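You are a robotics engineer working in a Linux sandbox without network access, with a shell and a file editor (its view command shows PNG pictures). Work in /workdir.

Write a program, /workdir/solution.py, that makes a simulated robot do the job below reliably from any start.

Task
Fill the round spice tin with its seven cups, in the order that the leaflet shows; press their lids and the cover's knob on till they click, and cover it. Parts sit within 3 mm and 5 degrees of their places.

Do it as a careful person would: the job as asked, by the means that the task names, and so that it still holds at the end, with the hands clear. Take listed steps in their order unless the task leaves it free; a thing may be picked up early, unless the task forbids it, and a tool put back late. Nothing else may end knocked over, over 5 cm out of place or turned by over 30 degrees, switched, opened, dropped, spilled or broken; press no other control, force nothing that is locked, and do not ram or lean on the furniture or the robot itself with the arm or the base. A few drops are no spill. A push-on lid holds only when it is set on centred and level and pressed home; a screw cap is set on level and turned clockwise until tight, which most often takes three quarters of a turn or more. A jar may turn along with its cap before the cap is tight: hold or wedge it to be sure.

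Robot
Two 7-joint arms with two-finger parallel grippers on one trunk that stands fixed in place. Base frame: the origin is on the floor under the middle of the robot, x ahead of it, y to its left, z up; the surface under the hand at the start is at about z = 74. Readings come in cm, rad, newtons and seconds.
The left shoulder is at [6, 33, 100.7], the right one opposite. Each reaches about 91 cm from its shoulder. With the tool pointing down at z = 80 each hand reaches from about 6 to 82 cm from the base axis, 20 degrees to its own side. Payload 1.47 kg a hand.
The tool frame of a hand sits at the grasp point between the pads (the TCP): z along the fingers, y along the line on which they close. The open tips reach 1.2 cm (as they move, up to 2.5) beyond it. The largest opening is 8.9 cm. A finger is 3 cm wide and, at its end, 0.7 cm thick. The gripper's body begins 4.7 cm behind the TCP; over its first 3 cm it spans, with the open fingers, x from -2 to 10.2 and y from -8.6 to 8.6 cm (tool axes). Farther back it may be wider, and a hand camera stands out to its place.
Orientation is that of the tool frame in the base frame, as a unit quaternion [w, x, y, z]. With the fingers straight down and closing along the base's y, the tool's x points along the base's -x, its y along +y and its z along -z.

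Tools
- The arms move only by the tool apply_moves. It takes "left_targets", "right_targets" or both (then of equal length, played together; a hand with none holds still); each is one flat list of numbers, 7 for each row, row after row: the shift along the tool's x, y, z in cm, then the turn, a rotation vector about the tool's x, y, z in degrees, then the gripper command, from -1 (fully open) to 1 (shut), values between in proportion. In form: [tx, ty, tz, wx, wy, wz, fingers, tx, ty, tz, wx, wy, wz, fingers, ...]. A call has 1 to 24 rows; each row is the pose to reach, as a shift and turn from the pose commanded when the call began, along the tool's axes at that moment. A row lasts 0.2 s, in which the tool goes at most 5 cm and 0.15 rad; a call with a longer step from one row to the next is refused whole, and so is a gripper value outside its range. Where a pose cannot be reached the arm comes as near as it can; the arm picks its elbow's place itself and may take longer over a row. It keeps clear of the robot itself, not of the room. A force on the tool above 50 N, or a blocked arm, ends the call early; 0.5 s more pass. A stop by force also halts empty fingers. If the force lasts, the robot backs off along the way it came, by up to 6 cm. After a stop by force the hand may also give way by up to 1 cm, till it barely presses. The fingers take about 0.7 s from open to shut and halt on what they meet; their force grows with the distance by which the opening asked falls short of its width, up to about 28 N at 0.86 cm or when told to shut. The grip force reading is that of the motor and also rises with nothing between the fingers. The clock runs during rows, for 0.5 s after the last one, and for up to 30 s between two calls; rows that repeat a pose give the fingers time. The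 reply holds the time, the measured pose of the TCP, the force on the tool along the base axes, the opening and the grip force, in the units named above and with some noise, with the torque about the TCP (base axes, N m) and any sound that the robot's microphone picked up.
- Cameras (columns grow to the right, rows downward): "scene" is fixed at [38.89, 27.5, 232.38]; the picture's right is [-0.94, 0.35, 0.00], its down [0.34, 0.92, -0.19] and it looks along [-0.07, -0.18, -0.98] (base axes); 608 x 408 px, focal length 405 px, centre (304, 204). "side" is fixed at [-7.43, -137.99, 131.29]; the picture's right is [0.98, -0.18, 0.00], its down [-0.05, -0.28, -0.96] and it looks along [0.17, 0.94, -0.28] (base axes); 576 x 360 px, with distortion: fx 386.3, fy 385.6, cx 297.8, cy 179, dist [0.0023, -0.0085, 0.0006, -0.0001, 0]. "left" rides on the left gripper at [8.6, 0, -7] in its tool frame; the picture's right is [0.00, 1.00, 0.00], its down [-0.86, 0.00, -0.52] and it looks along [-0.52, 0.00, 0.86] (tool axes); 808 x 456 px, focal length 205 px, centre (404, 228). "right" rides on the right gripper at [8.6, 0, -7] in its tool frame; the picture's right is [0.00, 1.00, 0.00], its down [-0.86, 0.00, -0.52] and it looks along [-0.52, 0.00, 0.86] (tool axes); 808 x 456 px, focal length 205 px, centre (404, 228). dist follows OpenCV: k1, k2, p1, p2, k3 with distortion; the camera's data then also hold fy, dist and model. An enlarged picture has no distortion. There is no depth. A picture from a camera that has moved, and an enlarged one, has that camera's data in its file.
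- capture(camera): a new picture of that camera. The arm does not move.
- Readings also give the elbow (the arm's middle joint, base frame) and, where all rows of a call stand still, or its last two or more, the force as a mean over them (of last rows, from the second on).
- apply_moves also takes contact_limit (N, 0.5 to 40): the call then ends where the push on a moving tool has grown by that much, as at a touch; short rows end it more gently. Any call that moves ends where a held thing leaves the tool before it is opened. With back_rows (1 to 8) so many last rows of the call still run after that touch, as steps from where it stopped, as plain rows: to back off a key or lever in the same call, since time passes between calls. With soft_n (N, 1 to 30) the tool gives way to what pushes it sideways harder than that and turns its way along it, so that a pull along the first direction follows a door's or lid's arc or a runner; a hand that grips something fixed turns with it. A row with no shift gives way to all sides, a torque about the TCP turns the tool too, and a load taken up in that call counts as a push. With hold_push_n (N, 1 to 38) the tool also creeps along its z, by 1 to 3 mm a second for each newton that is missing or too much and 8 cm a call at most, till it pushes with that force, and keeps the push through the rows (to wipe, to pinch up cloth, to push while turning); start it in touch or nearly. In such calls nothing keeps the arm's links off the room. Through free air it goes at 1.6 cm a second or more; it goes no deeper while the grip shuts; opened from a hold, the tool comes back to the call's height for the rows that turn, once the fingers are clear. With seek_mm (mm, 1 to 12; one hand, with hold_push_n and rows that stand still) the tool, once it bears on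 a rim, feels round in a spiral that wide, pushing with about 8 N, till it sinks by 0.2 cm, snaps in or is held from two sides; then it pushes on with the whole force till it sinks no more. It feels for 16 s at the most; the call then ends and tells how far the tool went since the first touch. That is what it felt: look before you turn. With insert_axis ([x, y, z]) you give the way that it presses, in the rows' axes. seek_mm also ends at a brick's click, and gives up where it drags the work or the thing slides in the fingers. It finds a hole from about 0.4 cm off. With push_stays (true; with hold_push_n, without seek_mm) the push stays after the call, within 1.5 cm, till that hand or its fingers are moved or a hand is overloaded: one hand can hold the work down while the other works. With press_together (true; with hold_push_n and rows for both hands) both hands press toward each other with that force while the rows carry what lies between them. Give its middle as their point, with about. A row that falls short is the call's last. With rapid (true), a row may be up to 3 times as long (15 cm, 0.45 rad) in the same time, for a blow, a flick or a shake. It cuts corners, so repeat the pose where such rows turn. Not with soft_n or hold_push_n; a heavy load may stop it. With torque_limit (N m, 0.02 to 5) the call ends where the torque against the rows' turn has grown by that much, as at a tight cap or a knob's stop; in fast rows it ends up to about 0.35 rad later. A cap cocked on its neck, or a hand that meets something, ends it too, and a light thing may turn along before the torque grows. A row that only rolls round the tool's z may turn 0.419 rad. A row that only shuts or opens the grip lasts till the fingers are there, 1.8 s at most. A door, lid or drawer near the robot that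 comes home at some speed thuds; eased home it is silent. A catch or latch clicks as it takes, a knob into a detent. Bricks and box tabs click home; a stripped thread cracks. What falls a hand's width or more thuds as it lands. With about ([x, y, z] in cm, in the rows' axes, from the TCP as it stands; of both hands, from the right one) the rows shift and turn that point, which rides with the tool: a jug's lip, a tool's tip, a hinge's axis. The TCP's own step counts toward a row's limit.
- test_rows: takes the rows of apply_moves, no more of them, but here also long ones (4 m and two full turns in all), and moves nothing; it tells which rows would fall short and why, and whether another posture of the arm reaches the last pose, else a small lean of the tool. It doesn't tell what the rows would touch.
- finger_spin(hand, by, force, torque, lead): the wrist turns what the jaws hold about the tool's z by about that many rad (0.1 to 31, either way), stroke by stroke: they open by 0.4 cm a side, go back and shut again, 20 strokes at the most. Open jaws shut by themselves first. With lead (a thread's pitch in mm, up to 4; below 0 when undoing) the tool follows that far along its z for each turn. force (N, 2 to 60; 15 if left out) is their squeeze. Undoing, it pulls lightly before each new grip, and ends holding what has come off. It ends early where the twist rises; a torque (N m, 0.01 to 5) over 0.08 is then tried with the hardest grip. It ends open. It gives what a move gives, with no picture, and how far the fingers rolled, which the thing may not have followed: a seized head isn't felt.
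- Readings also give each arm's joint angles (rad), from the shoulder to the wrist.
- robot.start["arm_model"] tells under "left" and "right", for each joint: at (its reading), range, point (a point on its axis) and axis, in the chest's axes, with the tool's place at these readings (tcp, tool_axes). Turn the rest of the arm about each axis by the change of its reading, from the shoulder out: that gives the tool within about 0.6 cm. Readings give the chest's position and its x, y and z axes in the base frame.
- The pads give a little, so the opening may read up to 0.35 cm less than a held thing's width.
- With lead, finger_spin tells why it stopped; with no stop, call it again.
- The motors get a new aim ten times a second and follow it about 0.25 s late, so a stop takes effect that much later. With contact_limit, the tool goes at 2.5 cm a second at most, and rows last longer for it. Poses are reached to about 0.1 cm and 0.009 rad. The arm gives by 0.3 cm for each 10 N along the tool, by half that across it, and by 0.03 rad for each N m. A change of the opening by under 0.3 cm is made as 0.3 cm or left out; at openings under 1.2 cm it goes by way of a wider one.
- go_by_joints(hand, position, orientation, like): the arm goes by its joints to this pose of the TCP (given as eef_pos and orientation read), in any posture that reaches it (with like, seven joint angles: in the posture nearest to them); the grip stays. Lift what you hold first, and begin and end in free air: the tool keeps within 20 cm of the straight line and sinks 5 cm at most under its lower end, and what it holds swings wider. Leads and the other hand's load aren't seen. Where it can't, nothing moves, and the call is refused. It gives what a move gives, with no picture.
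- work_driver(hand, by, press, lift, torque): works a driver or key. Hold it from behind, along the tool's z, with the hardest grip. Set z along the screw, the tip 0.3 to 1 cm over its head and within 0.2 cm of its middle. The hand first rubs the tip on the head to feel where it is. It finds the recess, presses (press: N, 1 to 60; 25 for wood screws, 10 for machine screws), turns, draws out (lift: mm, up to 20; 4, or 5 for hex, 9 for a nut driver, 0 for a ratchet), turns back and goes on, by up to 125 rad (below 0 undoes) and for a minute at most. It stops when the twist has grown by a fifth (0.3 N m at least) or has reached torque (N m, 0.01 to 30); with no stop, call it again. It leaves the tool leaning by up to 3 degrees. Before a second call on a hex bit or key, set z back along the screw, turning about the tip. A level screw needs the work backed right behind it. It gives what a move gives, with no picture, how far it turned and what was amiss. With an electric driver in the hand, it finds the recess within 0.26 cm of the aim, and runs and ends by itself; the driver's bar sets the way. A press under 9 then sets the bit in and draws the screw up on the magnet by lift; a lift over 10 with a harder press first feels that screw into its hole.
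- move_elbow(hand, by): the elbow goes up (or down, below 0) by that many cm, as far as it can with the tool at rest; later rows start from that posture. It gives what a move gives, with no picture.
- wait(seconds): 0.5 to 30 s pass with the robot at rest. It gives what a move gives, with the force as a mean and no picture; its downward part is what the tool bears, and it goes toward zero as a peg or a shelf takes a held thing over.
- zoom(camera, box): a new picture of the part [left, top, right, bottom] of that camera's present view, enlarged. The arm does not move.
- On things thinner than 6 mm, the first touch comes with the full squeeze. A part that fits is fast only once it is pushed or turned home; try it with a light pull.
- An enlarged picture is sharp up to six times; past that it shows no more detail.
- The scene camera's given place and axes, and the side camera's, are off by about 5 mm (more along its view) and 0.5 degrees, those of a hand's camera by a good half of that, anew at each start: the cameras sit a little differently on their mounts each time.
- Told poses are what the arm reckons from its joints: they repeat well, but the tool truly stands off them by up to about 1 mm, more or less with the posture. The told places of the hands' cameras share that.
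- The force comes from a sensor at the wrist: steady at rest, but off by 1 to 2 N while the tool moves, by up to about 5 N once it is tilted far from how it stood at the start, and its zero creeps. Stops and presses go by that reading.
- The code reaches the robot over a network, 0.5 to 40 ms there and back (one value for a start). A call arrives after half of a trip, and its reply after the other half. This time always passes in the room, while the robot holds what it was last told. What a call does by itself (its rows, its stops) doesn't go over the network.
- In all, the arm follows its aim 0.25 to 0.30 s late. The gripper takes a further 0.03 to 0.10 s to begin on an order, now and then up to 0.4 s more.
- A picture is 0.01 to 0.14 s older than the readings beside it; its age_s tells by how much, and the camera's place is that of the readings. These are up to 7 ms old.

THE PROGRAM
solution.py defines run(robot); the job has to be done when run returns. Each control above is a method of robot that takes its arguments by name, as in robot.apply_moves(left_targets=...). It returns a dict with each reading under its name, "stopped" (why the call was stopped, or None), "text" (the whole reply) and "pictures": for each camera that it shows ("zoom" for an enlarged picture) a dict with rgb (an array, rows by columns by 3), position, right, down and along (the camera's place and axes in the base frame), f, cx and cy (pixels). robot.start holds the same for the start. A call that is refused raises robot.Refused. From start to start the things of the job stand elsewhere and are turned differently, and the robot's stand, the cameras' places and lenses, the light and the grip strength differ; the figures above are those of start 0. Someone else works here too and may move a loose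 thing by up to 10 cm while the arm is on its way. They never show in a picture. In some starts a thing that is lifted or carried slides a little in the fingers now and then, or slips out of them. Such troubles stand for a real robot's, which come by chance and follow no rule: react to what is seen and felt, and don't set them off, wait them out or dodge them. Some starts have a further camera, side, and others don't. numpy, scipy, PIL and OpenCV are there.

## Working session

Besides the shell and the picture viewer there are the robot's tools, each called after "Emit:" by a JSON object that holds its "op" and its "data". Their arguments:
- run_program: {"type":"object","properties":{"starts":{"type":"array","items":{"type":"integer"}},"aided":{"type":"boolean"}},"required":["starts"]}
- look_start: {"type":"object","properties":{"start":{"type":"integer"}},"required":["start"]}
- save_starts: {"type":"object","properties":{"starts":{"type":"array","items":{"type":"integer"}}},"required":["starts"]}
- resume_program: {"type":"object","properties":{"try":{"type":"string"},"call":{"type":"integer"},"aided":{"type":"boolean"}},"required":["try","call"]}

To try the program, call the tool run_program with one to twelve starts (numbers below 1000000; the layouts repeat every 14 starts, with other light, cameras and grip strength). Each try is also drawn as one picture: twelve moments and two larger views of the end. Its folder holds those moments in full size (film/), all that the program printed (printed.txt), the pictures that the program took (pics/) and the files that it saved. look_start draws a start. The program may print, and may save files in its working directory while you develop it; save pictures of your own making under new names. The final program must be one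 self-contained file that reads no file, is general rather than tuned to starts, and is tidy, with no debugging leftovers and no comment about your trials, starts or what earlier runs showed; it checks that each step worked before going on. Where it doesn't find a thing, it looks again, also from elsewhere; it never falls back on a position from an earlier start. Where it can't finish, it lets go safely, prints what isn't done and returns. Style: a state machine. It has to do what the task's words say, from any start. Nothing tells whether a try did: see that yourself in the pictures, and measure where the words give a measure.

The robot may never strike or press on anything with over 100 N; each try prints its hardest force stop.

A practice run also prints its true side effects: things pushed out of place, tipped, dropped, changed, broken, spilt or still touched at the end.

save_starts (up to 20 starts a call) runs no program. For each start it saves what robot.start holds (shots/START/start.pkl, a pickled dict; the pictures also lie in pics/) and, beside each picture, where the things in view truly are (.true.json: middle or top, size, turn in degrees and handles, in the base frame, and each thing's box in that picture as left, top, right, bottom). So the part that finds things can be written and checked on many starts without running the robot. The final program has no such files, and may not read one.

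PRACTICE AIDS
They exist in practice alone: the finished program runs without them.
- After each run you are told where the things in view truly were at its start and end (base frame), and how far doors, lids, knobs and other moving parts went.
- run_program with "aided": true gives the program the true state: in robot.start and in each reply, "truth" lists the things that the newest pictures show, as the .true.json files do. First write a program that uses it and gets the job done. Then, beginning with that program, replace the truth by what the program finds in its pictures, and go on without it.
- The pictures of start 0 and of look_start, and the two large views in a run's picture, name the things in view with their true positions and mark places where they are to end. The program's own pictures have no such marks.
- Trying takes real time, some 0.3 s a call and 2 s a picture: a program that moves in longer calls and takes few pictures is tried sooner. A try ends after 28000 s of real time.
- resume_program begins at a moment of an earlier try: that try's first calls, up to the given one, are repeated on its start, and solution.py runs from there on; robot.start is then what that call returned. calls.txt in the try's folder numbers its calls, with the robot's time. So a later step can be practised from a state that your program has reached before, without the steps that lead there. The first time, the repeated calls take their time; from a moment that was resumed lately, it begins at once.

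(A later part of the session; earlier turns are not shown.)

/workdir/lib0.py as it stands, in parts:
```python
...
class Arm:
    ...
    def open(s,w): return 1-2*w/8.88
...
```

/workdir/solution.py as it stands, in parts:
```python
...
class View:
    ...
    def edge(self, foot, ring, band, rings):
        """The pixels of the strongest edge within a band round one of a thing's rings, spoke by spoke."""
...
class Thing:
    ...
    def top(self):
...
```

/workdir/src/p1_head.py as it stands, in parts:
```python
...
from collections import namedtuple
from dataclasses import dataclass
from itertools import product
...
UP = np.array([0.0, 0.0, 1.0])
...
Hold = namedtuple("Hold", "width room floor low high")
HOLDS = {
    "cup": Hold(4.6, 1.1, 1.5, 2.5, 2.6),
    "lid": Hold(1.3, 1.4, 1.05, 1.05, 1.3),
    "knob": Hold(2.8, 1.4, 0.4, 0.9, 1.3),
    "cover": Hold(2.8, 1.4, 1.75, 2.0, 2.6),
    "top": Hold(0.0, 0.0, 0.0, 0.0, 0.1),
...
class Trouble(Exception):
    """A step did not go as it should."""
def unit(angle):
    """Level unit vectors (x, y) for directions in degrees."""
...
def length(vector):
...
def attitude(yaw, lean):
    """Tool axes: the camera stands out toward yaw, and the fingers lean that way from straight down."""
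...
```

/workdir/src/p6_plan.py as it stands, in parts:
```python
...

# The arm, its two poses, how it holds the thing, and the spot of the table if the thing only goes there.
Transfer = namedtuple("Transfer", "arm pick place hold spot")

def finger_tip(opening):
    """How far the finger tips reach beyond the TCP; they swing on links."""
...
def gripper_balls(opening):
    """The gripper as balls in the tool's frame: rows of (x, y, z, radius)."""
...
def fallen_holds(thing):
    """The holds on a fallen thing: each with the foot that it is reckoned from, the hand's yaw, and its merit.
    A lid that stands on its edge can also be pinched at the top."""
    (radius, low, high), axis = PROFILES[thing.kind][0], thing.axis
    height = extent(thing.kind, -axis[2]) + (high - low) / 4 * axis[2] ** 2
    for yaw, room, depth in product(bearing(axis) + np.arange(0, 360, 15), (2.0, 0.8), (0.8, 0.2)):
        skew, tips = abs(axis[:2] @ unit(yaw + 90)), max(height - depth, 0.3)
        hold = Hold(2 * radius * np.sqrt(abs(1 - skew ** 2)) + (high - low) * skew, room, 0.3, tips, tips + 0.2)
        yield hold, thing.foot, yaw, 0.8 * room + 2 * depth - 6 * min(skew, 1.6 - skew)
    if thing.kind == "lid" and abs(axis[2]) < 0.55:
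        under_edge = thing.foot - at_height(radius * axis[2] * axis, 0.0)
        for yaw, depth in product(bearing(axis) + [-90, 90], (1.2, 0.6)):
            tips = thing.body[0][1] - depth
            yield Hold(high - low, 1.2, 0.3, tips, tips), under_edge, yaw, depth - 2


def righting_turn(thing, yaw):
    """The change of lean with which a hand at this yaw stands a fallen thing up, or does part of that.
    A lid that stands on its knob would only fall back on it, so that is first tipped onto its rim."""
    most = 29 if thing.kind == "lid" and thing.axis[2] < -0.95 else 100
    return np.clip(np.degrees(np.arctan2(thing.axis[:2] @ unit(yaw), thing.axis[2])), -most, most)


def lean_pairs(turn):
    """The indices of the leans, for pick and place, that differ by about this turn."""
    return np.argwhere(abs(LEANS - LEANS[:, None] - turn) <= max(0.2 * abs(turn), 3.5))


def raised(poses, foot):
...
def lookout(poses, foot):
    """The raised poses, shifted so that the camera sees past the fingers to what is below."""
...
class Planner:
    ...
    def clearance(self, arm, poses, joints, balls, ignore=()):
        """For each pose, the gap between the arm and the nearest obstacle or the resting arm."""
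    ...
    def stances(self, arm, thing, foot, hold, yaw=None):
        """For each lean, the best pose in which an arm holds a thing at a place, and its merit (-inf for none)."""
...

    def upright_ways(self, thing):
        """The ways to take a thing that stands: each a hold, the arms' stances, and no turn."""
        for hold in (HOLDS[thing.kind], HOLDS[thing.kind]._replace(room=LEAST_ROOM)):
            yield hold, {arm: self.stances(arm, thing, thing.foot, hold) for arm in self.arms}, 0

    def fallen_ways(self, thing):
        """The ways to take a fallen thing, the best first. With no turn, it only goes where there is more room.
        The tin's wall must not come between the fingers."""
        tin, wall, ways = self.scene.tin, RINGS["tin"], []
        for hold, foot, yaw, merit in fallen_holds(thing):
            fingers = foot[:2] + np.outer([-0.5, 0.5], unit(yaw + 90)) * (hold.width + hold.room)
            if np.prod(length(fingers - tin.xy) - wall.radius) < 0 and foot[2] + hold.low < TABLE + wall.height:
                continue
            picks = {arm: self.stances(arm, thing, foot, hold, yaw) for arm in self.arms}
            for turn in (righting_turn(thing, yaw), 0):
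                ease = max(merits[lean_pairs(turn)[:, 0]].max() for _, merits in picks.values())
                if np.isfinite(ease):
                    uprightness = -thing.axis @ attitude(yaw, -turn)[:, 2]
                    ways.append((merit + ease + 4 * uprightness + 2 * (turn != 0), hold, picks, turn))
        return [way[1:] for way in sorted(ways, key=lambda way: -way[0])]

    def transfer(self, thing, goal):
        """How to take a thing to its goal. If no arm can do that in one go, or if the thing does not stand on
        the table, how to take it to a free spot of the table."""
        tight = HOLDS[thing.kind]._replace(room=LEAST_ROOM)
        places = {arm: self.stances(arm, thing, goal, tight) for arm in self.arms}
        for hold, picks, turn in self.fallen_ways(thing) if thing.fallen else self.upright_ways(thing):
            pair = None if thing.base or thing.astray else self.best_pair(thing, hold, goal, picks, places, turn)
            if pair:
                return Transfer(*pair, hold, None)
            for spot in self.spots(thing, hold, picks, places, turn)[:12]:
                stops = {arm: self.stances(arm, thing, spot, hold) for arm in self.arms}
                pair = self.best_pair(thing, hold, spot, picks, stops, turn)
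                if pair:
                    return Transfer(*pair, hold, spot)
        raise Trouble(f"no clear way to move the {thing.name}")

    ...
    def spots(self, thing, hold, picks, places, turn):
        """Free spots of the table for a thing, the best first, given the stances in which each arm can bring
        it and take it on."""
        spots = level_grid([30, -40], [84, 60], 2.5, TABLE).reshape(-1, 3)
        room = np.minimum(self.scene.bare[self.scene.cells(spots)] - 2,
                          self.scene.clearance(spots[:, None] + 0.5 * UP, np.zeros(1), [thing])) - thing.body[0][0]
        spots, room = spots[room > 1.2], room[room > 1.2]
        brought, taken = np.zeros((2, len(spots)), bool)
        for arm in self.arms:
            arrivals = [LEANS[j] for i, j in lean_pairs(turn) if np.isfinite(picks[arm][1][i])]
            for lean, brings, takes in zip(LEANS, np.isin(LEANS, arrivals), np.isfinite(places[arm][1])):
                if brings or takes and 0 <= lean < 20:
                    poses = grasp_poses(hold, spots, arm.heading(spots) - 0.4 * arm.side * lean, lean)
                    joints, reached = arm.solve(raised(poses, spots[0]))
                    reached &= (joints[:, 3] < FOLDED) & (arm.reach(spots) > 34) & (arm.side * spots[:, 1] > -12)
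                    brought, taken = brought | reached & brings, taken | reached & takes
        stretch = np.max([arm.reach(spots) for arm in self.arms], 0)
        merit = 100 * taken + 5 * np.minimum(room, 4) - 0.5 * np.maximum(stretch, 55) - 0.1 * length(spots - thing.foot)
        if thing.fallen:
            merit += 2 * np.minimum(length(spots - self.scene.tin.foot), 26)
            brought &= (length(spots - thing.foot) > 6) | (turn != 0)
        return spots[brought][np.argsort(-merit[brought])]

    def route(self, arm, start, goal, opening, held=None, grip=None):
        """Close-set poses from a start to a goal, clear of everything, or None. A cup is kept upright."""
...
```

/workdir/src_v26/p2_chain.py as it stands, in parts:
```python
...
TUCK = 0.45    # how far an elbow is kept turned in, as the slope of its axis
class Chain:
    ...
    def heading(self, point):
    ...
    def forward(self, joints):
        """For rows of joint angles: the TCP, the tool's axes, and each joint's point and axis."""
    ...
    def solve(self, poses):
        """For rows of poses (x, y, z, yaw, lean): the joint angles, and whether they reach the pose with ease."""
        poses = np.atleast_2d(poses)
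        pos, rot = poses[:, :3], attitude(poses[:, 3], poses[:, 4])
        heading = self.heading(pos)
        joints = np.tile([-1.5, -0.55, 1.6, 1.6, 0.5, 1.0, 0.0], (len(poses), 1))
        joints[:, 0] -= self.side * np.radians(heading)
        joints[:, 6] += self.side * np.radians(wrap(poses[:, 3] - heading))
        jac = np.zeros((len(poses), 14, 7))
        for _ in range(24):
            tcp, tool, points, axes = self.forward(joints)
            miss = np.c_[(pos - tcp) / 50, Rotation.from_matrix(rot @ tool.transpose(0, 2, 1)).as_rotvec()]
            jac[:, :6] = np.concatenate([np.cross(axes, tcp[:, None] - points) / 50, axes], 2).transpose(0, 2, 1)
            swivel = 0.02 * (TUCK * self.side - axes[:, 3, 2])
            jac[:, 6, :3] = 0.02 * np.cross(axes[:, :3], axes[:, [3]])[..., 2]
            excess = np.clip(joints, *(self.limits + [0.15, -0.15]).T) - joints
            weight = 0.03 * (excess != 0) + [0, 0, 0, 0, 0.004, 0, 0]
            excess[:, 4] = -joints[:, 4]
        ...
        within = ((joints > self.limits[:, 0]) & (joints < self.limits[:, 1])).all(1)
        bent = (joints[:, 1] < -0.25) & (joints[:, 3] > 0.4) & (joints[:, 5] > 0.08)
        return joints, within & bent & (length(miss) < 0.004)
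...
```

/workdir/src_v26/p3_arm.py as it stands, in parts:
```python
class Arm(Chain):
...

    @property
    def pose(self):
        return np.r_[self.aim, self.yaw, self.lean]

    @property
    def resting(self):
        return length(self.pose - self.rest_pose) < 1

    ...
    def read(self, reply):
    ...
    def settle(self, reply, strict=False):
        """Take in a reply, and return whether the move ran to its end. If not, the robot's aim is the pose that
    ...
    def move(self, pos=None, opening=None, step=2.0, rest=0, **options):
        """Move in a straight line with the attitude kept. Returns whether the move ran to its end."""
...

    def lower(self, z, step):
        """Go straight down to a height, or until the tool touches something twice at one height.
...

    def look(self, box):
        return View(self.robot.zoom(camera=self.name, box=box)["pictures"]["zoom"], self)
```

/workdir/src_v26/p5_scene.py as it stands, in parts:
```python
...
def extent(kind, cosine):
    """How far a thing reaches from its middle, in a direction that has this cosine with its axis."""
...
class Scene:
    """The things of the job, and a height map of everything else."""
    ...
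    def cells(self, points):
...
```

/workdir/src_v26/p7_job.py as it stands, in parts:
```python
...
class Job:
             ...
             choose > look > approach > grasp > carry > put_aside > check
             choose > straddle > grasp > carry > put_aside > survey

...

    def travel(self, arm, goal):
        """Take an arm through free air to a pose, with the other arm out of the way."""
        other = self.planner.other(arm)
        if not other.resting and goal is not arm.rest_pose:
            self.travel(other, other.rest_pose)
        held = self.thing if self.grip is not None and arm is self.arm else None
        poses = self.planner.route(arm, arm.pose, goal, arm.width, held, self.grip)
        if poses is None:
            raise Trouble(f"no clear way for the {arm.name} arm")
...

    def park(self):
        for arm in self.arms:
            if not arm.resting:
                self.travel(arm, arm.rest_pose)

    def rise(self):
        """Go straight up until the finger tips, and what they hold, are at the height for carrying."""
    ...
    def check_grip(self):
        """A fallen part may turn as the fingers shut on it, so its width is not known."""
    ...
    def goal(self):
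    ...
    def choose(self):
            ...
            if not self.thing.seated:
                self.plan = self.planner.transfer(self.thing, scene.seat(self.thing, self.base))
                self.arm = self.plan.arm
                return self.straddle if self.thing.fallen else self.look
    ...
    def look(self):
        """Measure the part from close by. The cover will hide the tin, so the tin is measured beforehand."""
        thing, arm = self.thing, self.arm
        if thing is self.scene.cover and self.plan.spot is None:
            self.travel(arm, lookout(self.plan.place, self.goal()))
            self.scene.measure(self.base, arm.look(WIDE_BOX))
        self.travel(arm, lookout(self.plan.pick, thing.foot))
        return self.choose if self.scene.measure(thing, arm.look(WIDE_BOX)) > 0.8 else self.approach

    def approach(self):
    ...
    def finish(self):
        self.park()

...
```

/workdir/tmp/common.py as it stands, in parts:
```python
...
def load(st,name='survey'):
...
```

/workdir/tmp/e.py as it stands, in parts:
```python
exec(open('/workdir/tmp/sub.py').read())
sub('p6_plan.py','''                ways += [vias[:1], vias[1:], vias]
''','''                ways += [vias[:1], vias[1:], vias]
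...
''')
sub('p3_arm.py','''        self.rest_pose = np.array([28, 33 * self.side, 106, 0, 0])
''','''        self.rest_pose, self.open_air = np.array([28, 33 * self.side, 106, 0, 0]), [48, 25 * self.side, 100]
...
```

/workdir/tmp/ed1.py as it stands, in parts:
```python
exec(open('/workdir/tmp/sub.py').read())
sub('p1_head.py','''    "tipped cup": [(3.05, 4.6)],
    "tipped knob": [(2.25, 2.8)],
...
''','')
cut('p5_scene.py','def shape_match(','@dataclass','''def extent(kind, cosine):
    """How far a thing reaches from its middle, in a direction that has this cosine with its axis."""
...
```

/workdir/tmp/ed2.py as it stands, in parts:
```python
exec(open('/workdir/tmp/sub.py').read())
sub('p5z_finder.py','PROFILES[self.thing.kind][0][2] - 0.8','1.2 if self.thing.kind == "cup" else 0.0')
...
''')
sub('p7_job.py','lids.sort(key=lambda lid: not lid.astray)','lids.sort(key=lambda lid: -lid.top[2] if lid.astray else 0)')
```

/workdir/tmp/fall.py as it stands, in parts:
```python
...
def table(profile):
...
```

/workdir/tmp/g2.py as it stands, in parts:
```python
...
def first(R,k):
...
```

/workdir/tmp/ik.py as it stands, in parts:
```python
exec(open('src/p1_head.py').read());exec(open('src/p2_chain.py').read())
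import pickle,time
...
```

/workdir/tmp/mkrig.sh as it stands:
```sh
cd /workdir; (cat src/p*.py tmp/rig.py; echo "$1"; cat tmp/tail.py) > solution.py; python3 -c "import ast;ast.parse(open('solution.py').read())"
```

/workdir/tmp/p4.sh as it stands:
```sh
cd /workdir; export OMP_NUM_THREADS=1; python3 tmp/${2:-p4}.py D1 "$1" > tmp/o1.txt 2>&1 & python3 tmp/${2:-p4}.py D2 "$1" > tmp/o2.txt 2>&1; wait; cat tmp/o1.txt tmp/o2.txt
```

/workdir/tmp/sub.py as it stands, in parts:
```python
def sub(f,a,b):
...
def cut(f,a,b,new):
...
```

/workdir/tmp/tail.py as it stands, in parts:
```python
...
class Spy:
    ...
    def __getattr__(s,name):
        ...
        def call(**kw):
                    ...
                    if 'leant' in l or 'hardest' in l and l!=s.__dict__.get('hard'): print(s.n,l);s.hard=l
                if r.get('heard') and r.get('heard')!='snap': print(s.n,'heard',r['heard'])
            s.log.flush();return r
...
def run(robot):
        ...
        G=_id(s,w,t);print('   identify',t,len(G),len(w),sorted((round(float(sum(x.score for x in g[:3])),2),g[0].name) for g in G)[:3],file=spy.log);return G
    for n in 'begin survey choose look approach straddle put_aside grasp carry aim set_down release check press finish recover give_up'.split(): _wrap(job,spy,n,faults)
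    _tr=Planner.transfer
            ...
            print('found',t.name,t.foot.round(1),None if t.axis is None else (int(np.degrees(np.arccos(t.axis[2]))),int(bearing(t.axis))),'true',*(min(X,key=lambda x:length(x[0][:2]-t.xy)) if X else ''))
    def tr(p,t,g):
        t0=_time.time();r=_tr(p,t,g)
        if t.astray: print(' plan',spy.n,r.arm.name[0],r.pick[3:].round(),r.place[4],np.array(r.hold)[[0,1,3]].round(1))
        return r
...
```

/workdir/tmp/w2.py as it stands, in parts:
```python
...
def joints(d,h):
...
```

```bash
cd /workdir && python3 - <<'EOF'
exec(open('/workdir/tmp/sub.py').read())
sub('p1_head.py','from dataclasses import dataclass','from dataclasses import dataclass, replace')
sub('p2_chain.py','(joints[:, 3] > 0.4) & (joints[:, 5] > 0.08)','(joints[:, 3] > 0.4) & (joints[:, 3] < 2.85) & (joints[:, 5] > 0.08)')
cut('p3_arm.py','    def lower(self, z, step):','    def look(','''    def advance(self, direction, goal, step):
        """Go along a direction until abreast of a point, or until the tool touches something twice at one place."""
        while True:
            before, ahead = self.pos, (goal - self.aim) @ direction * direction
            if self.move(self.aim + ahead, step=step, contact_limit=3) or (self.pos - before) @ direction < 0.1:
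                return

    def lower(self, z, step):
        """Feel the way down to a height. The elbow may swing outward on the way, so it is turned back in first."""
        elbow_axis = self.forward(self.joints[None])[3][0, 3]
        if 0.05 < self.side * elbow_axis[2] < TUCK - 0.06:
            self.settle(self.robot.move_elbow(hand=self.name, by=-3))
        self.advance(-UP, z * UP, step)

''')
sub('p5_scene.py','''    @property
    def astray(self):''','''    @property
    def on_its_back(self):
        """Whether it is a lid that has turned over too far for one hand to set it right."""
        return self.kind == "lid" and self.fallen and self.axis[2] < -0.3

    @property
    def astray(self):''')
F='p6_plan.py'
sub(F,'''
# The arm, its two poses''','''MEETING = np.array([65.0, 0.0, 100.0])    # where one hand passes a lid to the other

# The arm, its two poses''')
cut(F,'def righting_turn','def lean_pairs','''def righting_turn(thing, yaw):
    """The change of lean with which a hand at this yaw stands a fallen thing up."""
    return np.degrees(np.arctan2(thing.axis[:2] @ unit(yaw), thing.axis[2]))


def meeting_pose(arm, lean, point):
    """The pose in which a hand faces the other, with this point of the tool's frame at the place of meeting."""
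    yaw = -90 * arm.side
    return np.r_[MEETING - attitude(yaw, lean) @ point, yaw, lean]


''')
sub(F,'''    def upright_ways(self, thing):''','''    def upright_ways(self, thing, arms):''')
sub(F,'''thing.foot, hold) for arm in self.arms}, 0''','''thing.foot, hold) for arm in arms}, 0''')
sub(F,'''    def fallen_ways(self, thing):
        """The ways to take a fallen thing, the best first. With no turn, it only goes where there is more room.
        The tin's wall must not come between the fingers."""''','''    def fallen_ways(self, thing, arms):
        """The ways to take a fallen thing, the best first. The turn stands it up, or does part of that; with none,
        it only goes where there is more room. The tin's wall must not come between the fingers."""''')
sub(F,'''foot, hold, yaw) for arm in self.arms}
            for turn in (righting_turn(thing, yaw), 0):
''','''foot, hold, yaw) for arm in arms}
            for turn in {np.clip(righting_turn(thing, yaw), -most, most) for most in limits}:
''')
sub(F,'''RINGS["tin"], []
''','''RINGS["tin"], []
        limits = [0] if thing.on_its_back else [0, 70, 100]
''')
sub(F," + 2 * (turn != 0), hold",", hold")
sub(F,'''    def transfer(self, thing, goal):
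        """How to take a thing to its goal. If no arm can do that in one go, or if the thing does not stand on
        the table, how to take it to a free spot of the table."""''','''    def transfer(self, thing, goal, arms):
        """How one of these arms takes a thing to its goal. If none can do that in one go, or if the thing does
        not stand on the table, how to take it to a free spot of the table."""''')
sub(F,"self.fallen_ways(thing) if thing.fallen else self.upright_ways(thing)","self.fallen_ways(thing, arms) if thing.fallen else self.upright_ways(thing, arms)")
sub(F,"if np.isfinite(picks[arm][1][i])]","if arm in picks and np.isfinite(picks[arm][1][i])]")
J='p7_job.py'
sub(J,"scene.seat(self.thing, self.base))\n                self.arm","scene.seat(self.thing, self.base), self.arms)\n                self.arm")
sub(J,'''    def travel(self, arm, goal):
        """Take an arm through free air to a pose, with the other arm out of the way."""
        other = self.planner.other(arm)
        if not other.resting and goal is not arm.rest_pose:
            self.travel(other, other.rest_pose)
        held =''','''    def travel(self, arm, goal):
        """Take an arm to a pose, with the other arm out of the way."""
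        self.park(self.planner.other(arm))
        self.fly(arm, goal)

    def fly(self, arm, goal):
        """Take an arm through free air to a pose."""
        held =''')
sub(J,'''    def park(self):
        for arm in self.arms:
            if not arm.resting:
                self.travel(arm, arm.rest_pose)''','''    def park(self, *arms):
        for arm in arms:
            if not arm.resting:
                self.fly(arm, arm.rest_pose)''')
s=open('src/'+J).read().replace("self.park()","self.park(*self.arms)");open('src/'+J,'w').write(s)
sub(J,'''        thing, arm = self.thing, self.arm
        arm.move(opening=0)
        self.check_grip()
        self.grip = (thing.foot - arm.pos) @ arm.rot * [1, 0, 1]
        self.rise()
        return self.carry
''','''        """Shut the fingers and lift. A fallen part may be caught on something, so its weight is tried first."""
        thing, arm, idle = self.thing, self.arm, min(self.arm.force[2], 0)
        arm.move(opening=0)
        self.check_grip()
        grip = (thing.foot - arm.pos) @ arm.rot * [1, 0, 1]
        if thing.fallen and thing is not self.scene.cover:
            arm.move(arm.aim + UP, step=0.3, rest=2)
            if arm.force[2] < idle - 3:
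                arm.move(arm.aim - UP, step=0.3)
                raise Trouble(f"the {thing.name} is caught")
        self.grip = grip
        self.rise()
        return self.hand_over if thing.on_its_back and arm.width > 4.5 else self.carry

    def hand_over(self):
        """Turn a lid over by passing it to the other hand, which takes it by its knob and goes on with it."""
        thing, giver, taker, hold = self.thing, self.arm, self.planner.other(self.arm), HOLDS["lid"]
        seat = self.scene.seat(thing, self.base)
        onward = self.planner.transfer(replace(thing, foot=MEETING, axis=None), seat, [taker])
        lean = np.clip((giver.lean + righting_turn(thing, giver.yaw) % 360) / 2, 60, 115)
        self.travel(giver, meeting_pose(giver, lean, self.grip + extent("lid", -thing.axis[2]) * giver.rot[2]))
        self.fly(taker, meeting_pose(taker, lean, [0, 0, 10]))
        taker.move(opening=hold.width + 1, rest=3)
        taker.advance(taker.rot[:, 2], meeting_pose(taker, lean, [0, 0, finger_tip(hold.width)])[:3], 0.15)
        taker.move(taker.aim - 0.15 * taker.rot[:, 2])
        taker.move(opening=0)
        if taker.holding:
            self.arm, self.plan, thing.foot = taker, onward._replace(pick=onward.place), onward.spot
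            self.grip = (onward.spot - onward.place[:3]) @ attitude(*onward.place[3:])
        free = self.planner.other(self.arm)
        free.move(opening=free.width + 2)
        free.move(free.aim - 8 * free.rot[:, 2])
        return self.carry
''')
sub(J,"             choose > straddle > grasp > carry > put_aside > survey","             choose > straddle > grasp > (hand_over) > carry > put_aside > survey")
s=open('tmp/tail.py').read().replace("def tr(p,t,g):","def tr(p,t,g,A):").replace("_tr(p,t,g)","_tr(p,t,g,A)").replace("straddle put_aside","straddle hand_over put_aside");open('tmp/tail.py','w').write(s)
s=open('tmp/r6.py').read().replace("78));s=","78),pl.arms);s=");open('tmp/r6.py','w').write(s)
EOF
sh tmp/p4.sh "" r6
```

```text
042_start8 lid t150 z75.7 r37.8 out -29: r yaw 75 lean 18>18 w 4.9+2.0 tips -0.6 5s
043_start11 lid t28 z80.1 r7.5 out 180: l yaw -180 lean 40>12 w 5.1+2.0 tips -0.6 3s
043_start11 lid t153 z75.6 r21.0 out -142: r yaw -180 lean 0>0 w 5.1+2.0 tips -0.6 8s
043_start11 knob t56 z79.0 r3.3 out 113: l yaw -0 lean 0>48 w 2.8+2.0 tips -0.1 6s
043_start9 lid t24 z78.6 r5.2 out -136: l yaw 165 lean 6>-18 w 5.1+2.0 tips +0.0 4s
043_start9 lid t141 z79.2 r7.2 out -178: NONE 2s
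043_start9 lid t177 z75.7 r19.7 out -81: r yaw -180 lean 0>0 w 5.1+2.0 tips -0.7 8s
045_start0_6 knob t81 z75.5 r29.2 out 8: l yaw 0 lean -12>48 w 2.8+2.0 tips -0.8 8s
045_start12_6 lid t89 z78.8 r7.3 out 21: l yaw 90 lean 0>0 w 1.0+1.2 tips +1.9 4s
045_start6_4 knob t178 z74.8 r25.3 out 168: l yaw -165 lean 48>-32 w 2.8+2.0 tips -0.5 5s
045_start7_3 lid t147 z80.3 r7.7 out -4: r yaw 0 lean 40>40 w 5.1+2.0 tips -0.6 3s
042_start3 knob t77 z75.5 r19.8 out -124: l yaw 0 lean -32>40 w 2.8+2.0 tips -0.8 4s
043_start1 lid t178 z75.6 r22.3 out -100: r yaw 135 lean 0>0 w 5.1+2.0 tips -0.6 5s
043_start1 lid t100 z78.7 r8.4 out -175: NONE 1s
043_start1 knob t55 z79.4 r3.8 out 110: r yaw 0 lean -6>48 w 2.8+0.8 tips -0.1 6s
043_start5 lid t118 z78.9 r7.8 out 175: l yaw 90 lean 0>0 w 1.0+1.2 tips +1.3 3s
043_start5 lid t178 z75.6 r32.1 out -114: r yaw -180 lean 12>12 w 5.1+2.0 tips -0.6 6s
043_start5 knob t10 z79.1 r3.6 out -77: l yaw 0 lean 0>12 w 2.8+2.0 tips -0.5 6s
045_start0_5 knob t173 z74.6 r23.2 out -178: NONE 3s
045_start12_5 lid t40 z78.1 r6.9 out 63: NONE 2s
045_start12_7 lid t177 z75.7 r37.7 out 119: l yaw 0 lean 0>0 w 5.1+2.0 tips -0.7 9s
045_start12_7 lid t89 z78.8 r7.9 out 20: NONE 2s
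045_start6_5 knob t75 z75.5 r33.0 out -134: r yaw 0 lean -25>48 w 2.8+2.0 tips -0.7 8s
045_start7_4 lid t152 z75.7 r10.9 out -114: NONE 1s
```

```bash
cd /workdir && grep -A1 "found knob" runs/045_start0/printed.txt; python3 - <<'EOF'
exec(open('/workdir/tmp/fe.py').read())
T,out,bare,ever,room=pickle.load(open('data/cases/045_start0_5.pkl','rb'));sc=Scene.__new__(Scene);sc.bare,sc.ever_bare,sc.room=bare,ever,room
print(out);m=list(out.values())[0][0]
print([(t[1],t[2]) for t in T if length(t[2][:2]-m[:2])<15],room[(slice(None),*sc.cells(m))])
EOF
```

```text
found knob [ 83.4 -11.8  74. ] (174, 149) true (83.5, -11.8, 75.3) 180
 plan 1188 r [30. 55.] -32.0 [2.9 2.  0.4]
found knob [ 38.9 -10.7  74. ] (80, -146) true (39.4, -10.4, 75.3) 78
 plan 1283 l [-146.  -12.] 55.0 [2.8 2.  0.7]
found knob [45.1 -8.9 74. ] None true (45.2, -8.9, 75.4) 0
DROP cover ('end', 0, 0) call 1439
{16: (array([ 83.4 , -11.74,  74.61]), array([-0.1 ,  0.07, -0.99]))}
[('knob', array([ 83.5 , -11.8 ,  73.97]))] [1.2  1.2  1.2  1.2  1.2  1.2  1.2  1.28 1.6  1.84 2.48]
```

```bash
cd /workdir && cat > tmp/rig2.py <<'EOF'


# ---- test rig: drops loose parts on the table over and over
_Job=Job
class Job(_Job):
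    def __init__(s,robot):
        super().__init__(robot);st=robot.start
        s.rng=np.random.default_rng(int(st['pictures']['scene']['rgb'].astype(np.int64).sum()));s.todo=list(TODO);s.dropping=False;s.rounds=0
    def undone(s): return super().undone()+[str(len(s.todo))]
    def choose(s):
        sc=s.scene;A=[t for t in s.things if t.astray];s.rounds+=1
        if A and s.rounds<7: s.thing=A[0]
        elif s.dropping and s.rounds<7: pass
        elif s.todo and not A:
            k=s.todo.pop(0);s.thing=s.rng.choice([t for t in s.things if t.kind==k]);s.dropping=True;s.rounds=0
        else: return s.finish
        s.base=sc.cover if s.thing.kind=='knob' else sc.tin
        s.plan=s.planner.transfer(s.thing,sc.seat(s.thing,s.base),s.arms);s.arm=s.plan.arm
        return s.straddle if s.thing.fallen else s.look
    def carry(s):
        arm,r=s.arm,s.rng
        if not s.dropping: return super().carry()
        a,b=arm.pose,lookout(s.plan.place,s.goal())
        for k in range(200):
            p=a+(b-a)*r.uniform(0,.15+.004*k);p[:2]+=r.normal(0,1+.05*k,2);p[4]=min(a[4]+80*(1-k/400),78);p[2]+=2*(s.thing.kind=='lid');p[3]=arm.heading(p)+r.uniform(-40,40)
            if length(p[:2]-s.scene.tin.xy)>15 and s.scene.bare[s.scene.cells(p)]>8 and s.planner.route(arm,a,p,arm.width,s.thing,s.grip) is not None and s.planner.route(arm,p+[0,0,2.5,0,0],arm.rest_pose,7) is not None and s.planner.clearance(arm,p[None],arm.solve(p)[0],gripper_balls(7))[0]>.6:
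                s.travel(arm,p);break
        s.dropping=False;print('DROP',s.thing.name,round(arm.lean-a[4]),'call',s.robot.n)
        arm.move(opening=arm.width+(5.5 if s.thing.kind=='lid' else 1.5));arm.move(arm.aim+2.5*UP);raise Trouble('rig')
EOF
sed -i "s/        if t.astray: print(' plan'/        if t.astray and len(A)>1: print(' plan'/; s/if r.get('heard') and r.get('heard')!='snap'/if r.get('heard') and r.get('heard') not in ('snap','thud')/" tmp/tail.py
sed 's/tmp\/rig.py/tmp\/rig2.py/' tmp/mkrig.sh > tmp/mkrig2.sh; sh tmp/mkrig2.sh "TODO=['lid','lid']"
```

```text
(no output)
```

Emit:
{"op": "run_program", "data": {"starts": [12], "aided": true}}

```text
start 12: the program ran to its end; ended at 628 s after 384 calls; force stops 0; side effects: none; picture: runs/048_start12/film.png
truly, at the start (base frame, cm): turmeric cup middle [47.8, -14.3, 76.0], turned 96.0 degrees; chilli powder cup middle [73.3, -5.0, 76.0], turned 95.0 degrees; urad dal cup middle [50.3, -22.8, 76.0], turned 100.0 degrees; mustard seed cup middle [46.4, -2.6, 76.0], turned 116.0 degrees; masoor dal cup middle [61.8, -21.1, 76.0], turned -92.0 degrees; cardamom cup middle [79.2, -19.8, 76.0], turned -131.0 degrees; cumin cup middle [60.1, -5.5, 76.0], turned -34.0 degrees; big steel cover middle [69.8, 34.3, 75.2], turned 95.0 degrees; window cup lid middle [44.4, 32.3, 75.0], turned 111.0 degrees; window cup lid middle [41.5, 41.0, 75.0], turned 160.0 degrees; window cup lid middle [51.2, 42.6, 75.0], turned 143.0 degrees; window cup lid middle [66.2, -13.0, 75.0], turned 99.0 degrees; window cup lid middle [71.6, -23.6, 75.0], turned 100.0 degrees; window cup lid middle [80.6, -6.7, 75.0], turned -172.0 degrees; window cup lid middle [91.2, -19.0, 75.0], turned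 -74.0 degrees; black cover knob middle [44.5, -24.8, 75.4], turned 63.0 degrees
truly, at the end (base frame, cm): turmeric cup middle [47.8, -14.3, 76.0], turned 96.0 degrees; chilli powder cup middle [73.3, -5.0, 76.0], turned 96.0 degrees; urad dal cup middle [50.3, -22.8, 76.0], turned 100.0 degrees; mustard seed cup middle [46.4, -2.6, 76.0], turned 116.0 degrees; masoor dal cup middle [61.8, -21.1, 76.0], turned -92.0 degrees; cardamom cup middle [79.2, -19.8, 76.0], turned -131.0 degrees; cumin cup middle [60.1, -5.5, 76.0], turned -34.0 degrees; big steel cover middle [69.8, 34.3, 75.2], turned 95.0 degrees; window cup lid middle [44.4, 32.3, 75.0], turned 111.0 degrees; window cup lid middle [41.5, 41.0, 75.0], turned 160.0 degrees; window cup lid middle [37.7, 9.8, 75.0], turned -151.0 degrees; window cup lid middle [69.5, -8.6, 75.0], turned 111.0 degrees; window cup lid middle [71.6, -23.6, 75.0], turned 100.0 degrees; window cup lid middle [80.6, -6.7, 75.0], turned -172.0 degrees; window cup lid middle [85.3, -17.1, 75.0], turned -73.0 degrees; black cover knob middle [44.5, -24.8, 75.4], turned 63.0 degrees
[call 47] In approach: the lid is not to be seen where it was.
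DROP lid 71 call 111
[call 113] In carry: rig.
found lid [66.1 23.4 74. ] (17, -107) true (66.0, 23.2, 75.7) 17
 plan 189 l [72. 12.] -6.0 [5.1 2.  0.7]
found lid [37.8  9.8 74. ] None true (37.7, 9.8, 75.0) 0
DROP lid 72 call 302
[call 304] In carry: rig.
found lid [69.5 -8.7 74. ] None true (69.5, -8.6, 75.0) 0
Not done: turmeric, mustard, urad, chilli, cumin, cardamom, masoor, lid, lid, lid, lid, lid, lid, lid, knob, cover, 0.
calls 384 clock 627.5
```

```bash
cd /workdir && python3 - <<'EOF'
s=open('tmp/rig2.py').read()
s=s.replace("""        s.plan=s.planner.transfer(s.thing,sc.seat(s.thing,s.base),s.arms);s.arm""","""        if s.dropping and s.thing.kind=='lid':
            pl=s.planner;h=Hold(5.06,1.4,.3,.3,.5);s.dropping=False
            pl.fallen_ways=lambda t,A:[(h,{a:pl.stances(a,t,t.foot,h) for a in A},85)]
            for t in s.rng.permutation([t for t in s.things if t.kind=='lid']):
                s.thing=t;t.axis=UP
                try: s.plan=pl.transfer(t,sc.seat(t,s.base),s.arms);break
                except Trouble: t.axis=None
            del pl.fallen_ways;s.arm=s.plan.arm;print('FLIP');return s.straddle
        s.plan=s.planner.transfer(s.thing,sc.seat(s.thing,s.base),s.arms);s.arm""")
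open('tmp/rig2.py','w').write(s)
EOF
sh tmp/mkrig2.sh "TODO=['lid','lid']"
```

```text
(no output)
```

Emit:
{"op": "run_program", "data": {"starts": [6], "aided": true}}

```text
start 6: the program ran to its end; ended at 633 s after 364 calls; force stops 0; side effects: none; picture: runs/049_start6/film.png
truly, at the start (base frame, cm): turmeric cup middle [71.7, 18.3, 76.0], turned 96.0 degrees; chilli powder cup middle [64.2, 7.9, 76.0], turned -77.0 degrees; urad dal cup middle [59.7, 0.1, 76.0], turned 97.0 degrees; mustard seed cup middle [53.9, 16.1, 76.0], turned 108.0 degrees; masoor dal cup middle [42.4, 4.5, 76.0], turned -171.0 degrees; cardamom cup middle [63.1, 15.2, 76.0], turned 88.0 degrees; cumin cup middle [57.4, 6.8, 76.0], turned 107.0 degrees; big steel cover middle [65.7, 57.1, 75.2], turned 101.0 degrees; window cup lid middle [38.1, 60.0, 75.0], turned -152.0 degrees; window cup lid middle [44.6, 29.9, 75.0], turned 38.0 degrees; window cup lid middle [44.3, 44.0, 75.0], turned -8.0 degrees; window cup lid middle [73.9, 10.0, 75.0], turned 111.0 degrees; window cup lid middle [69.0, -1.6, 75.0], turned 81.0 degrees; window cup lid middle [80.5, 18.2, 75.0], turned 107.0 degrees; window cup lid middle [38.5, 15.3, 75.0], turned 158.0 degrees; black cover knob middle [87.5, 7.7, 75.4], turned -98.0 degrees
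truly, at the end (base frame, cm): turmeric cup middle [71.7, 18.3, 76.0], turned 96.0 degrees; chilli powder cup middle [64.2, 7.9, 76.0], turned -77.0 degrees; urad dal cup middle [59.7, 0.1, 76.0], turned 97.0 degrees; mustard seed cup middle [53.9, 16.1, 76.0], turned 108.0 degrees; masoor dal cup middle [42.4, 4.5, 76.0], turned -171.0 degrees; cardamom cup middle [63.1, 15.2, 76.0], turned 88.0 degrees; cumin cup middle [57.4, 6.8, 76.0], turned 107.0 degrees; big steel cover middle [65.7, 57.1, 75.2], turned 101.0 degrees; window cup lid middle [38.1, 60.0, 75.0], turned -152.0 degrees; window cup lid middle [44.6, 29.9, 75.0], turned 38.0 degrees; window cup lid middle [44.3, 44.0, 75.0], turned -8.0 degrees; window cup lid middle [73.9, 10.0, 75.0], turned 111.0 degrees; window cup lid middle [40.0, -7.5, 75.0], turned 18.0 degrees; window cup lid middle [80.5, 18.2, 75.0], turned 107.0 degrees; window cup lid middle [38.5, 15.3, 75.0], turned 158.0 degrees; black cover knob middle [87.5, 7.7, 75.4], turned -98.0 degrees
 plan 40 l [ 83. -32.] 40.0 [5.1 1.4 0.3]
FLIP
found lid [51.8 -4.3 74. ] None true (51.8, -4.3, 75.0) 0
 plan 141 r [ -3. -32.] 48.0 [5.1 1.4 0.3]
FLIP
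found lid [48.4 -2.5 74. ] (178, -77) true (48.4, -2.5, 75.0) 180
 plan 239 l [-77.   0.] 0.0 [5.1 2.  1. ]
found lid [39.9 -7.6 74. ] None true (40.0, -7.5, 75.0) 0
Not done: turmeric, mustard, urad, chilli, cumin, cardamom, masoor, lid, lid, lid, lid, lid, lid, lid, knob, cover, 0.
calls 364 clock 632.9
```

```bash
cd /workdir && sed -n '/^239 /,/^290 /p' runs/049_start6/log.txt | cut -c1-200 | sed 's/ q \[[^]]*\]//; s/ tq \[[^]]*\]//' | sed -n '/== grasp/,/== survey/p' | cut -c1-130; sed -n 245,262p runs/049_start6/calls.txt | tr '\n' ' '
```

```text
== grasp lid [48.39 -2.53 74.  ]
250 437.8 apply l [48.37, -2.46, 77.17] f [-0.1, 0.0, 0.3] w 5.12   
251 439.6 apply l [48.39, -2.45, 78.21] f [0.2, 0.4, -0.3] w 5.12   
252 441.2 apply l [48.36, -2.51, 86.64] f [-0.2, 0.0, 0.0] w 5.12   
== hand_over lid [48.39 -2.53 74.  ]
253 445.0 go_by l [54.11, -1.72, 91.36] f [-0.4, 0.5, -0.5] w 5.12   
254 446.4 go_by l [59.98, -0.15, 95.99] f [-0.3, 1.0, -1.2] w 5.12   
255 447.7 go_by l [64.94, 1.72, 99.93] f [0.1, 1.9, -3.1] w 5.12   
256 449.5 go_by r [46.01, -24.75, 102.75] f [0.2, 0.4, -0.9] w 8.88   
257 451.1 go_by r [54.65, -17.01, 101.08] f [0.2, 0.9, -0.8] w 8.88   
258 453.0 go_by r [62.39, -10.98, 100.2] f [0.1, 0.8, -1.0] w 8.88   
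259 454.1 go_by r [64.99, -9.9, 100.29] f [0.1, 1.3, -0.5] w 8.88   
260 455.8 apply r [64.97, -9.98, 100.19] f [-0.1, 0.8, -0.8] w 2.27   
261 459.8 apply r [64.99, -7.52, 100.08] f [0.2, 1.1, -0.9] w 2.27   
262 463.8 apply r [64.99, -4.97, 100.11] f [-0.2, 0.8, -0.8] w 2.27   
263 468.0 apply r [65.04, -2.88, 100.09] f [0.2, 0.1, -0.8] w 2.27 stopped in row 17 (right hand): the force on the tool changed b
264 469.2 apply r [65.05, -2.72, 100.1] f [0.5, -1.8, -1.2] w 2.27   
265 469.9 apply r [65.05, -2.72, 100.09] f [0.5, -1.8, -1.2] w 2.27   
266 470.9 apply r [65.07, -2.79, 100.08] f [0.7, -1.8, -1.1] w 1.28   
267 471.9 apply l [65.01, 1.9, 99.95] f [0.1, 1.8, -2.4] w 7.07   
268 474.1 apply l [65.03, 9.8, 100.12] f [0.4, 1.4, -2.2] w 7.07   
== carry lid [40.  -7.5 74. ]
269 475.7 go_by l [60.46, 11.46, 100.14] f [-0.2, 1.1, -1.4] w 7.07   
270 477.7 go_by l [51.94, 19.68, 101.61] f [-0.2, 0.2, -0.9] w 7.07   
271 479.5 go_by l [39.74, 28.45, 103.97] f [-0.5, -0.2, -0.5] w 7.07   
272 480.9 go_by l [27.97, 33.01, 106.01] f [-0.4, -0.1, 0.1] w 7.07   
273 482.4 go_by r [58.51, -3.46, 97.12] f [0.1, 1.0, -0.9] w 1.28   
274 484.3 go_by r [49.67, -5.23, 93.01] f [0.0, 0.6, -1.0] w 1.28   
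275 486.1 go_by r [42.36, -7.37, 89.54] f [0.0, 0.6, -1.1] w 1.28   
276 487.4 go_by r [37.7, -9.27, 87.22] f [0.0, 0.7, -0.9] w 1.25   
== put_aside lid [40.  -7.5 74. ]
277 488.3 apply r [39.83, -7.59, 87.25] f [0.0, 0.5, -0.9] w 1.25   
278 489.4 move_ r [39.81, -7.64, 87.24] f [-0.1, 0.7, -1.1] w 1.25   
279 492.4 apply r [39.79, -7.63, 83.67] f [-0.3, 0.5, -1.0] w 1.25   
280 495.4 apply r [39.74, -7.67, 80.21] f [0.1, 0.5, -0.7] w 1.25   
281 500.2 apply r [39.82, -7.65, 78.09] f [-0.3, 0.9, -0.8] w 1.25   
282 501.8 apply r [39.79, -7.64, 77.83] f [-0.1, 0.7, -0.8] w 1.25 stopped in row 5 (right hand): the force on the tool changed b
283 502.9 apply r [39.8, -7.63, 77.81] f [-0.1, 0.8, -0.7] w 1.25 stopped in row 3 (right hand): the force on the tool changed by 
284 504.2 apply r [39.79, -7.63, 77.81] f [0.0, 0.6, -0.8] w 1.79   
285 505.8 apply r [39.75, -7.67, 87.33] f [0.1, 0.7, -1.0] w 1.79   
286 507.0 apply r [37.6, -9.29, 87.17] f [-0.4, 0.9, -1.0] w 1.79   
== survey lid [40.  -7.5 74. ]
245 419.4 s go_by_joints 246 421.2 s apply_moves 247 426.2 s apply_moves 248 431.1 s apply_moves 249 436.1 s apply_moves 250 437.8 s apply_moves 251 439.6 s apply_moves 252 441.2 s apply_moves 253 445.0 s go_by_joints 254 446.4 s go_by_joints 255 447.7 s go_by_joints 256 449.5 s go_by_joints 257 451.1 s go_by_joints 258 453.0 s go_by_joints 259 454.1 s go_by_joints 260 455.8 s apply_moves 261 459.8 s apply_moves 262 463.8 s apply_moves 
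```

```bash
cd /workdir && python3 - <<'EOF'
exec(open('/workdir/tmp/sub.py').read())
F='p6_plan.py'
sub(F,'abs(axis[2]) < 0.55','abs(axis[2]) < 0.85')
sub(F,'(1.2, 0.6)):','(1.2, 0.5)):')
sub(F,'yaw, depth - 2\n','yaw, depth - 2 - 3 * abs(axis[2])\n')
sub(F,'A lid that stands on its edge can also be pinched at the top.','A lid that lies steeply can also be pinched at its upper edge.')
EOF
sh tmp/p4.sh "length(m[:2]-sc.tin.xy)<10" r6; cat src/p*.py > solution.py; awk 'length>120{print FILENAME": "FNR}' solution.py; python3 -m pyflakes solution.py 2>&1 | head; python3 - <<'EOF'
import ast,re,collections
s=open('/workdir/solution.py').read();t=ast.parse(s)
c=collections.Counter(re.findall(r'\w+',s))
print([n.name for n in ast.walk(t) if isinstance(n,(ast.FunctionDef,ast.ClassDef)) and c[n.name]<2],[n.id for n in ast.walk(t) if isinstance(n,ast.Name) and isinstance(n.ctx,ast.Store) and c[n.id]<2])
for f in ast.walk(t):
    if isinstance(f,ast.FunctionDef):
        st={n.id for n in ast.walk(f) if isinstance(n,ast.Name) and isinstance(n.ctx,ast.Store)}|{a.arg for a in f.args.args};ld={n.id for n in ast.walk(f) if isinstance(n,ast.Name) and isinstance(n.ctx,ast.Load)}
        if st-ld-{'_','self'}: print(f.name,st-ld-{'_','self'})
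print(len(s.splitlines()))
EOF
```

```text
043_start11 lid t28 z80.1 r7.5 out 180: l yaw -180 lean 40>12 w 5.1+2.0 tips -0.6 3s
043_start11 knob t56 z79.0 r3.3 out 113: l yaw -0 lean 0>48 w 2.8+2.0 tips -0.1 6s
043_start9 lid t24 z78.6 r5.2 out -136: l yaw 165 lean 6>-18 w 5.1+2.0 tips +0.0 4s
043_start9 lid t141 z79.2 r7.2 out -178: l yaw -90 lean 0>0 w 1.0+1.2 tips +0.8 4s
045_start12_6 lid t89 z78.8 r7.3 out 21: l yaw 90 lean 0>0 w 1.0+1.2 tips +2.0 4s
045_start7_3 lid t147 z80.3 r7.7 out -4: r yaw 0 lean 40>40 w 5.1+2.0 tips -0.6 3s
043_start1 lid t100 z78.7 r8.4 out -175: NONE 1s
043_start1 knob t55 z79.4 r3.8 out 110: r yaw 0 lean -6>48 w 2.8+0.8 tips -0.1 6s
043_start5 lid t118 z78.9 r7.8 out 175: l yaw 90 lean 0>0 w 1.0+1.2 tips +1.3 3s
043_start5 knob t10 z79.1 r3.6 out -77: l yaw 0 lean 0>12 w 2.8+2.0 tips -0.5 6s
045_start12_5 lid t40 z78.1 r6.9 out 63: r yaw 90 lean 0>0 w 1.0+1.2 tips +0.8 3s
045_start12_7 lid t89 z78.8 r7.9 out 20: l yaw 90 lean 0>0 w 1.0+1.2 tips +2.0 3s
python3.13: No module named pyflakes
[] []
1560
```

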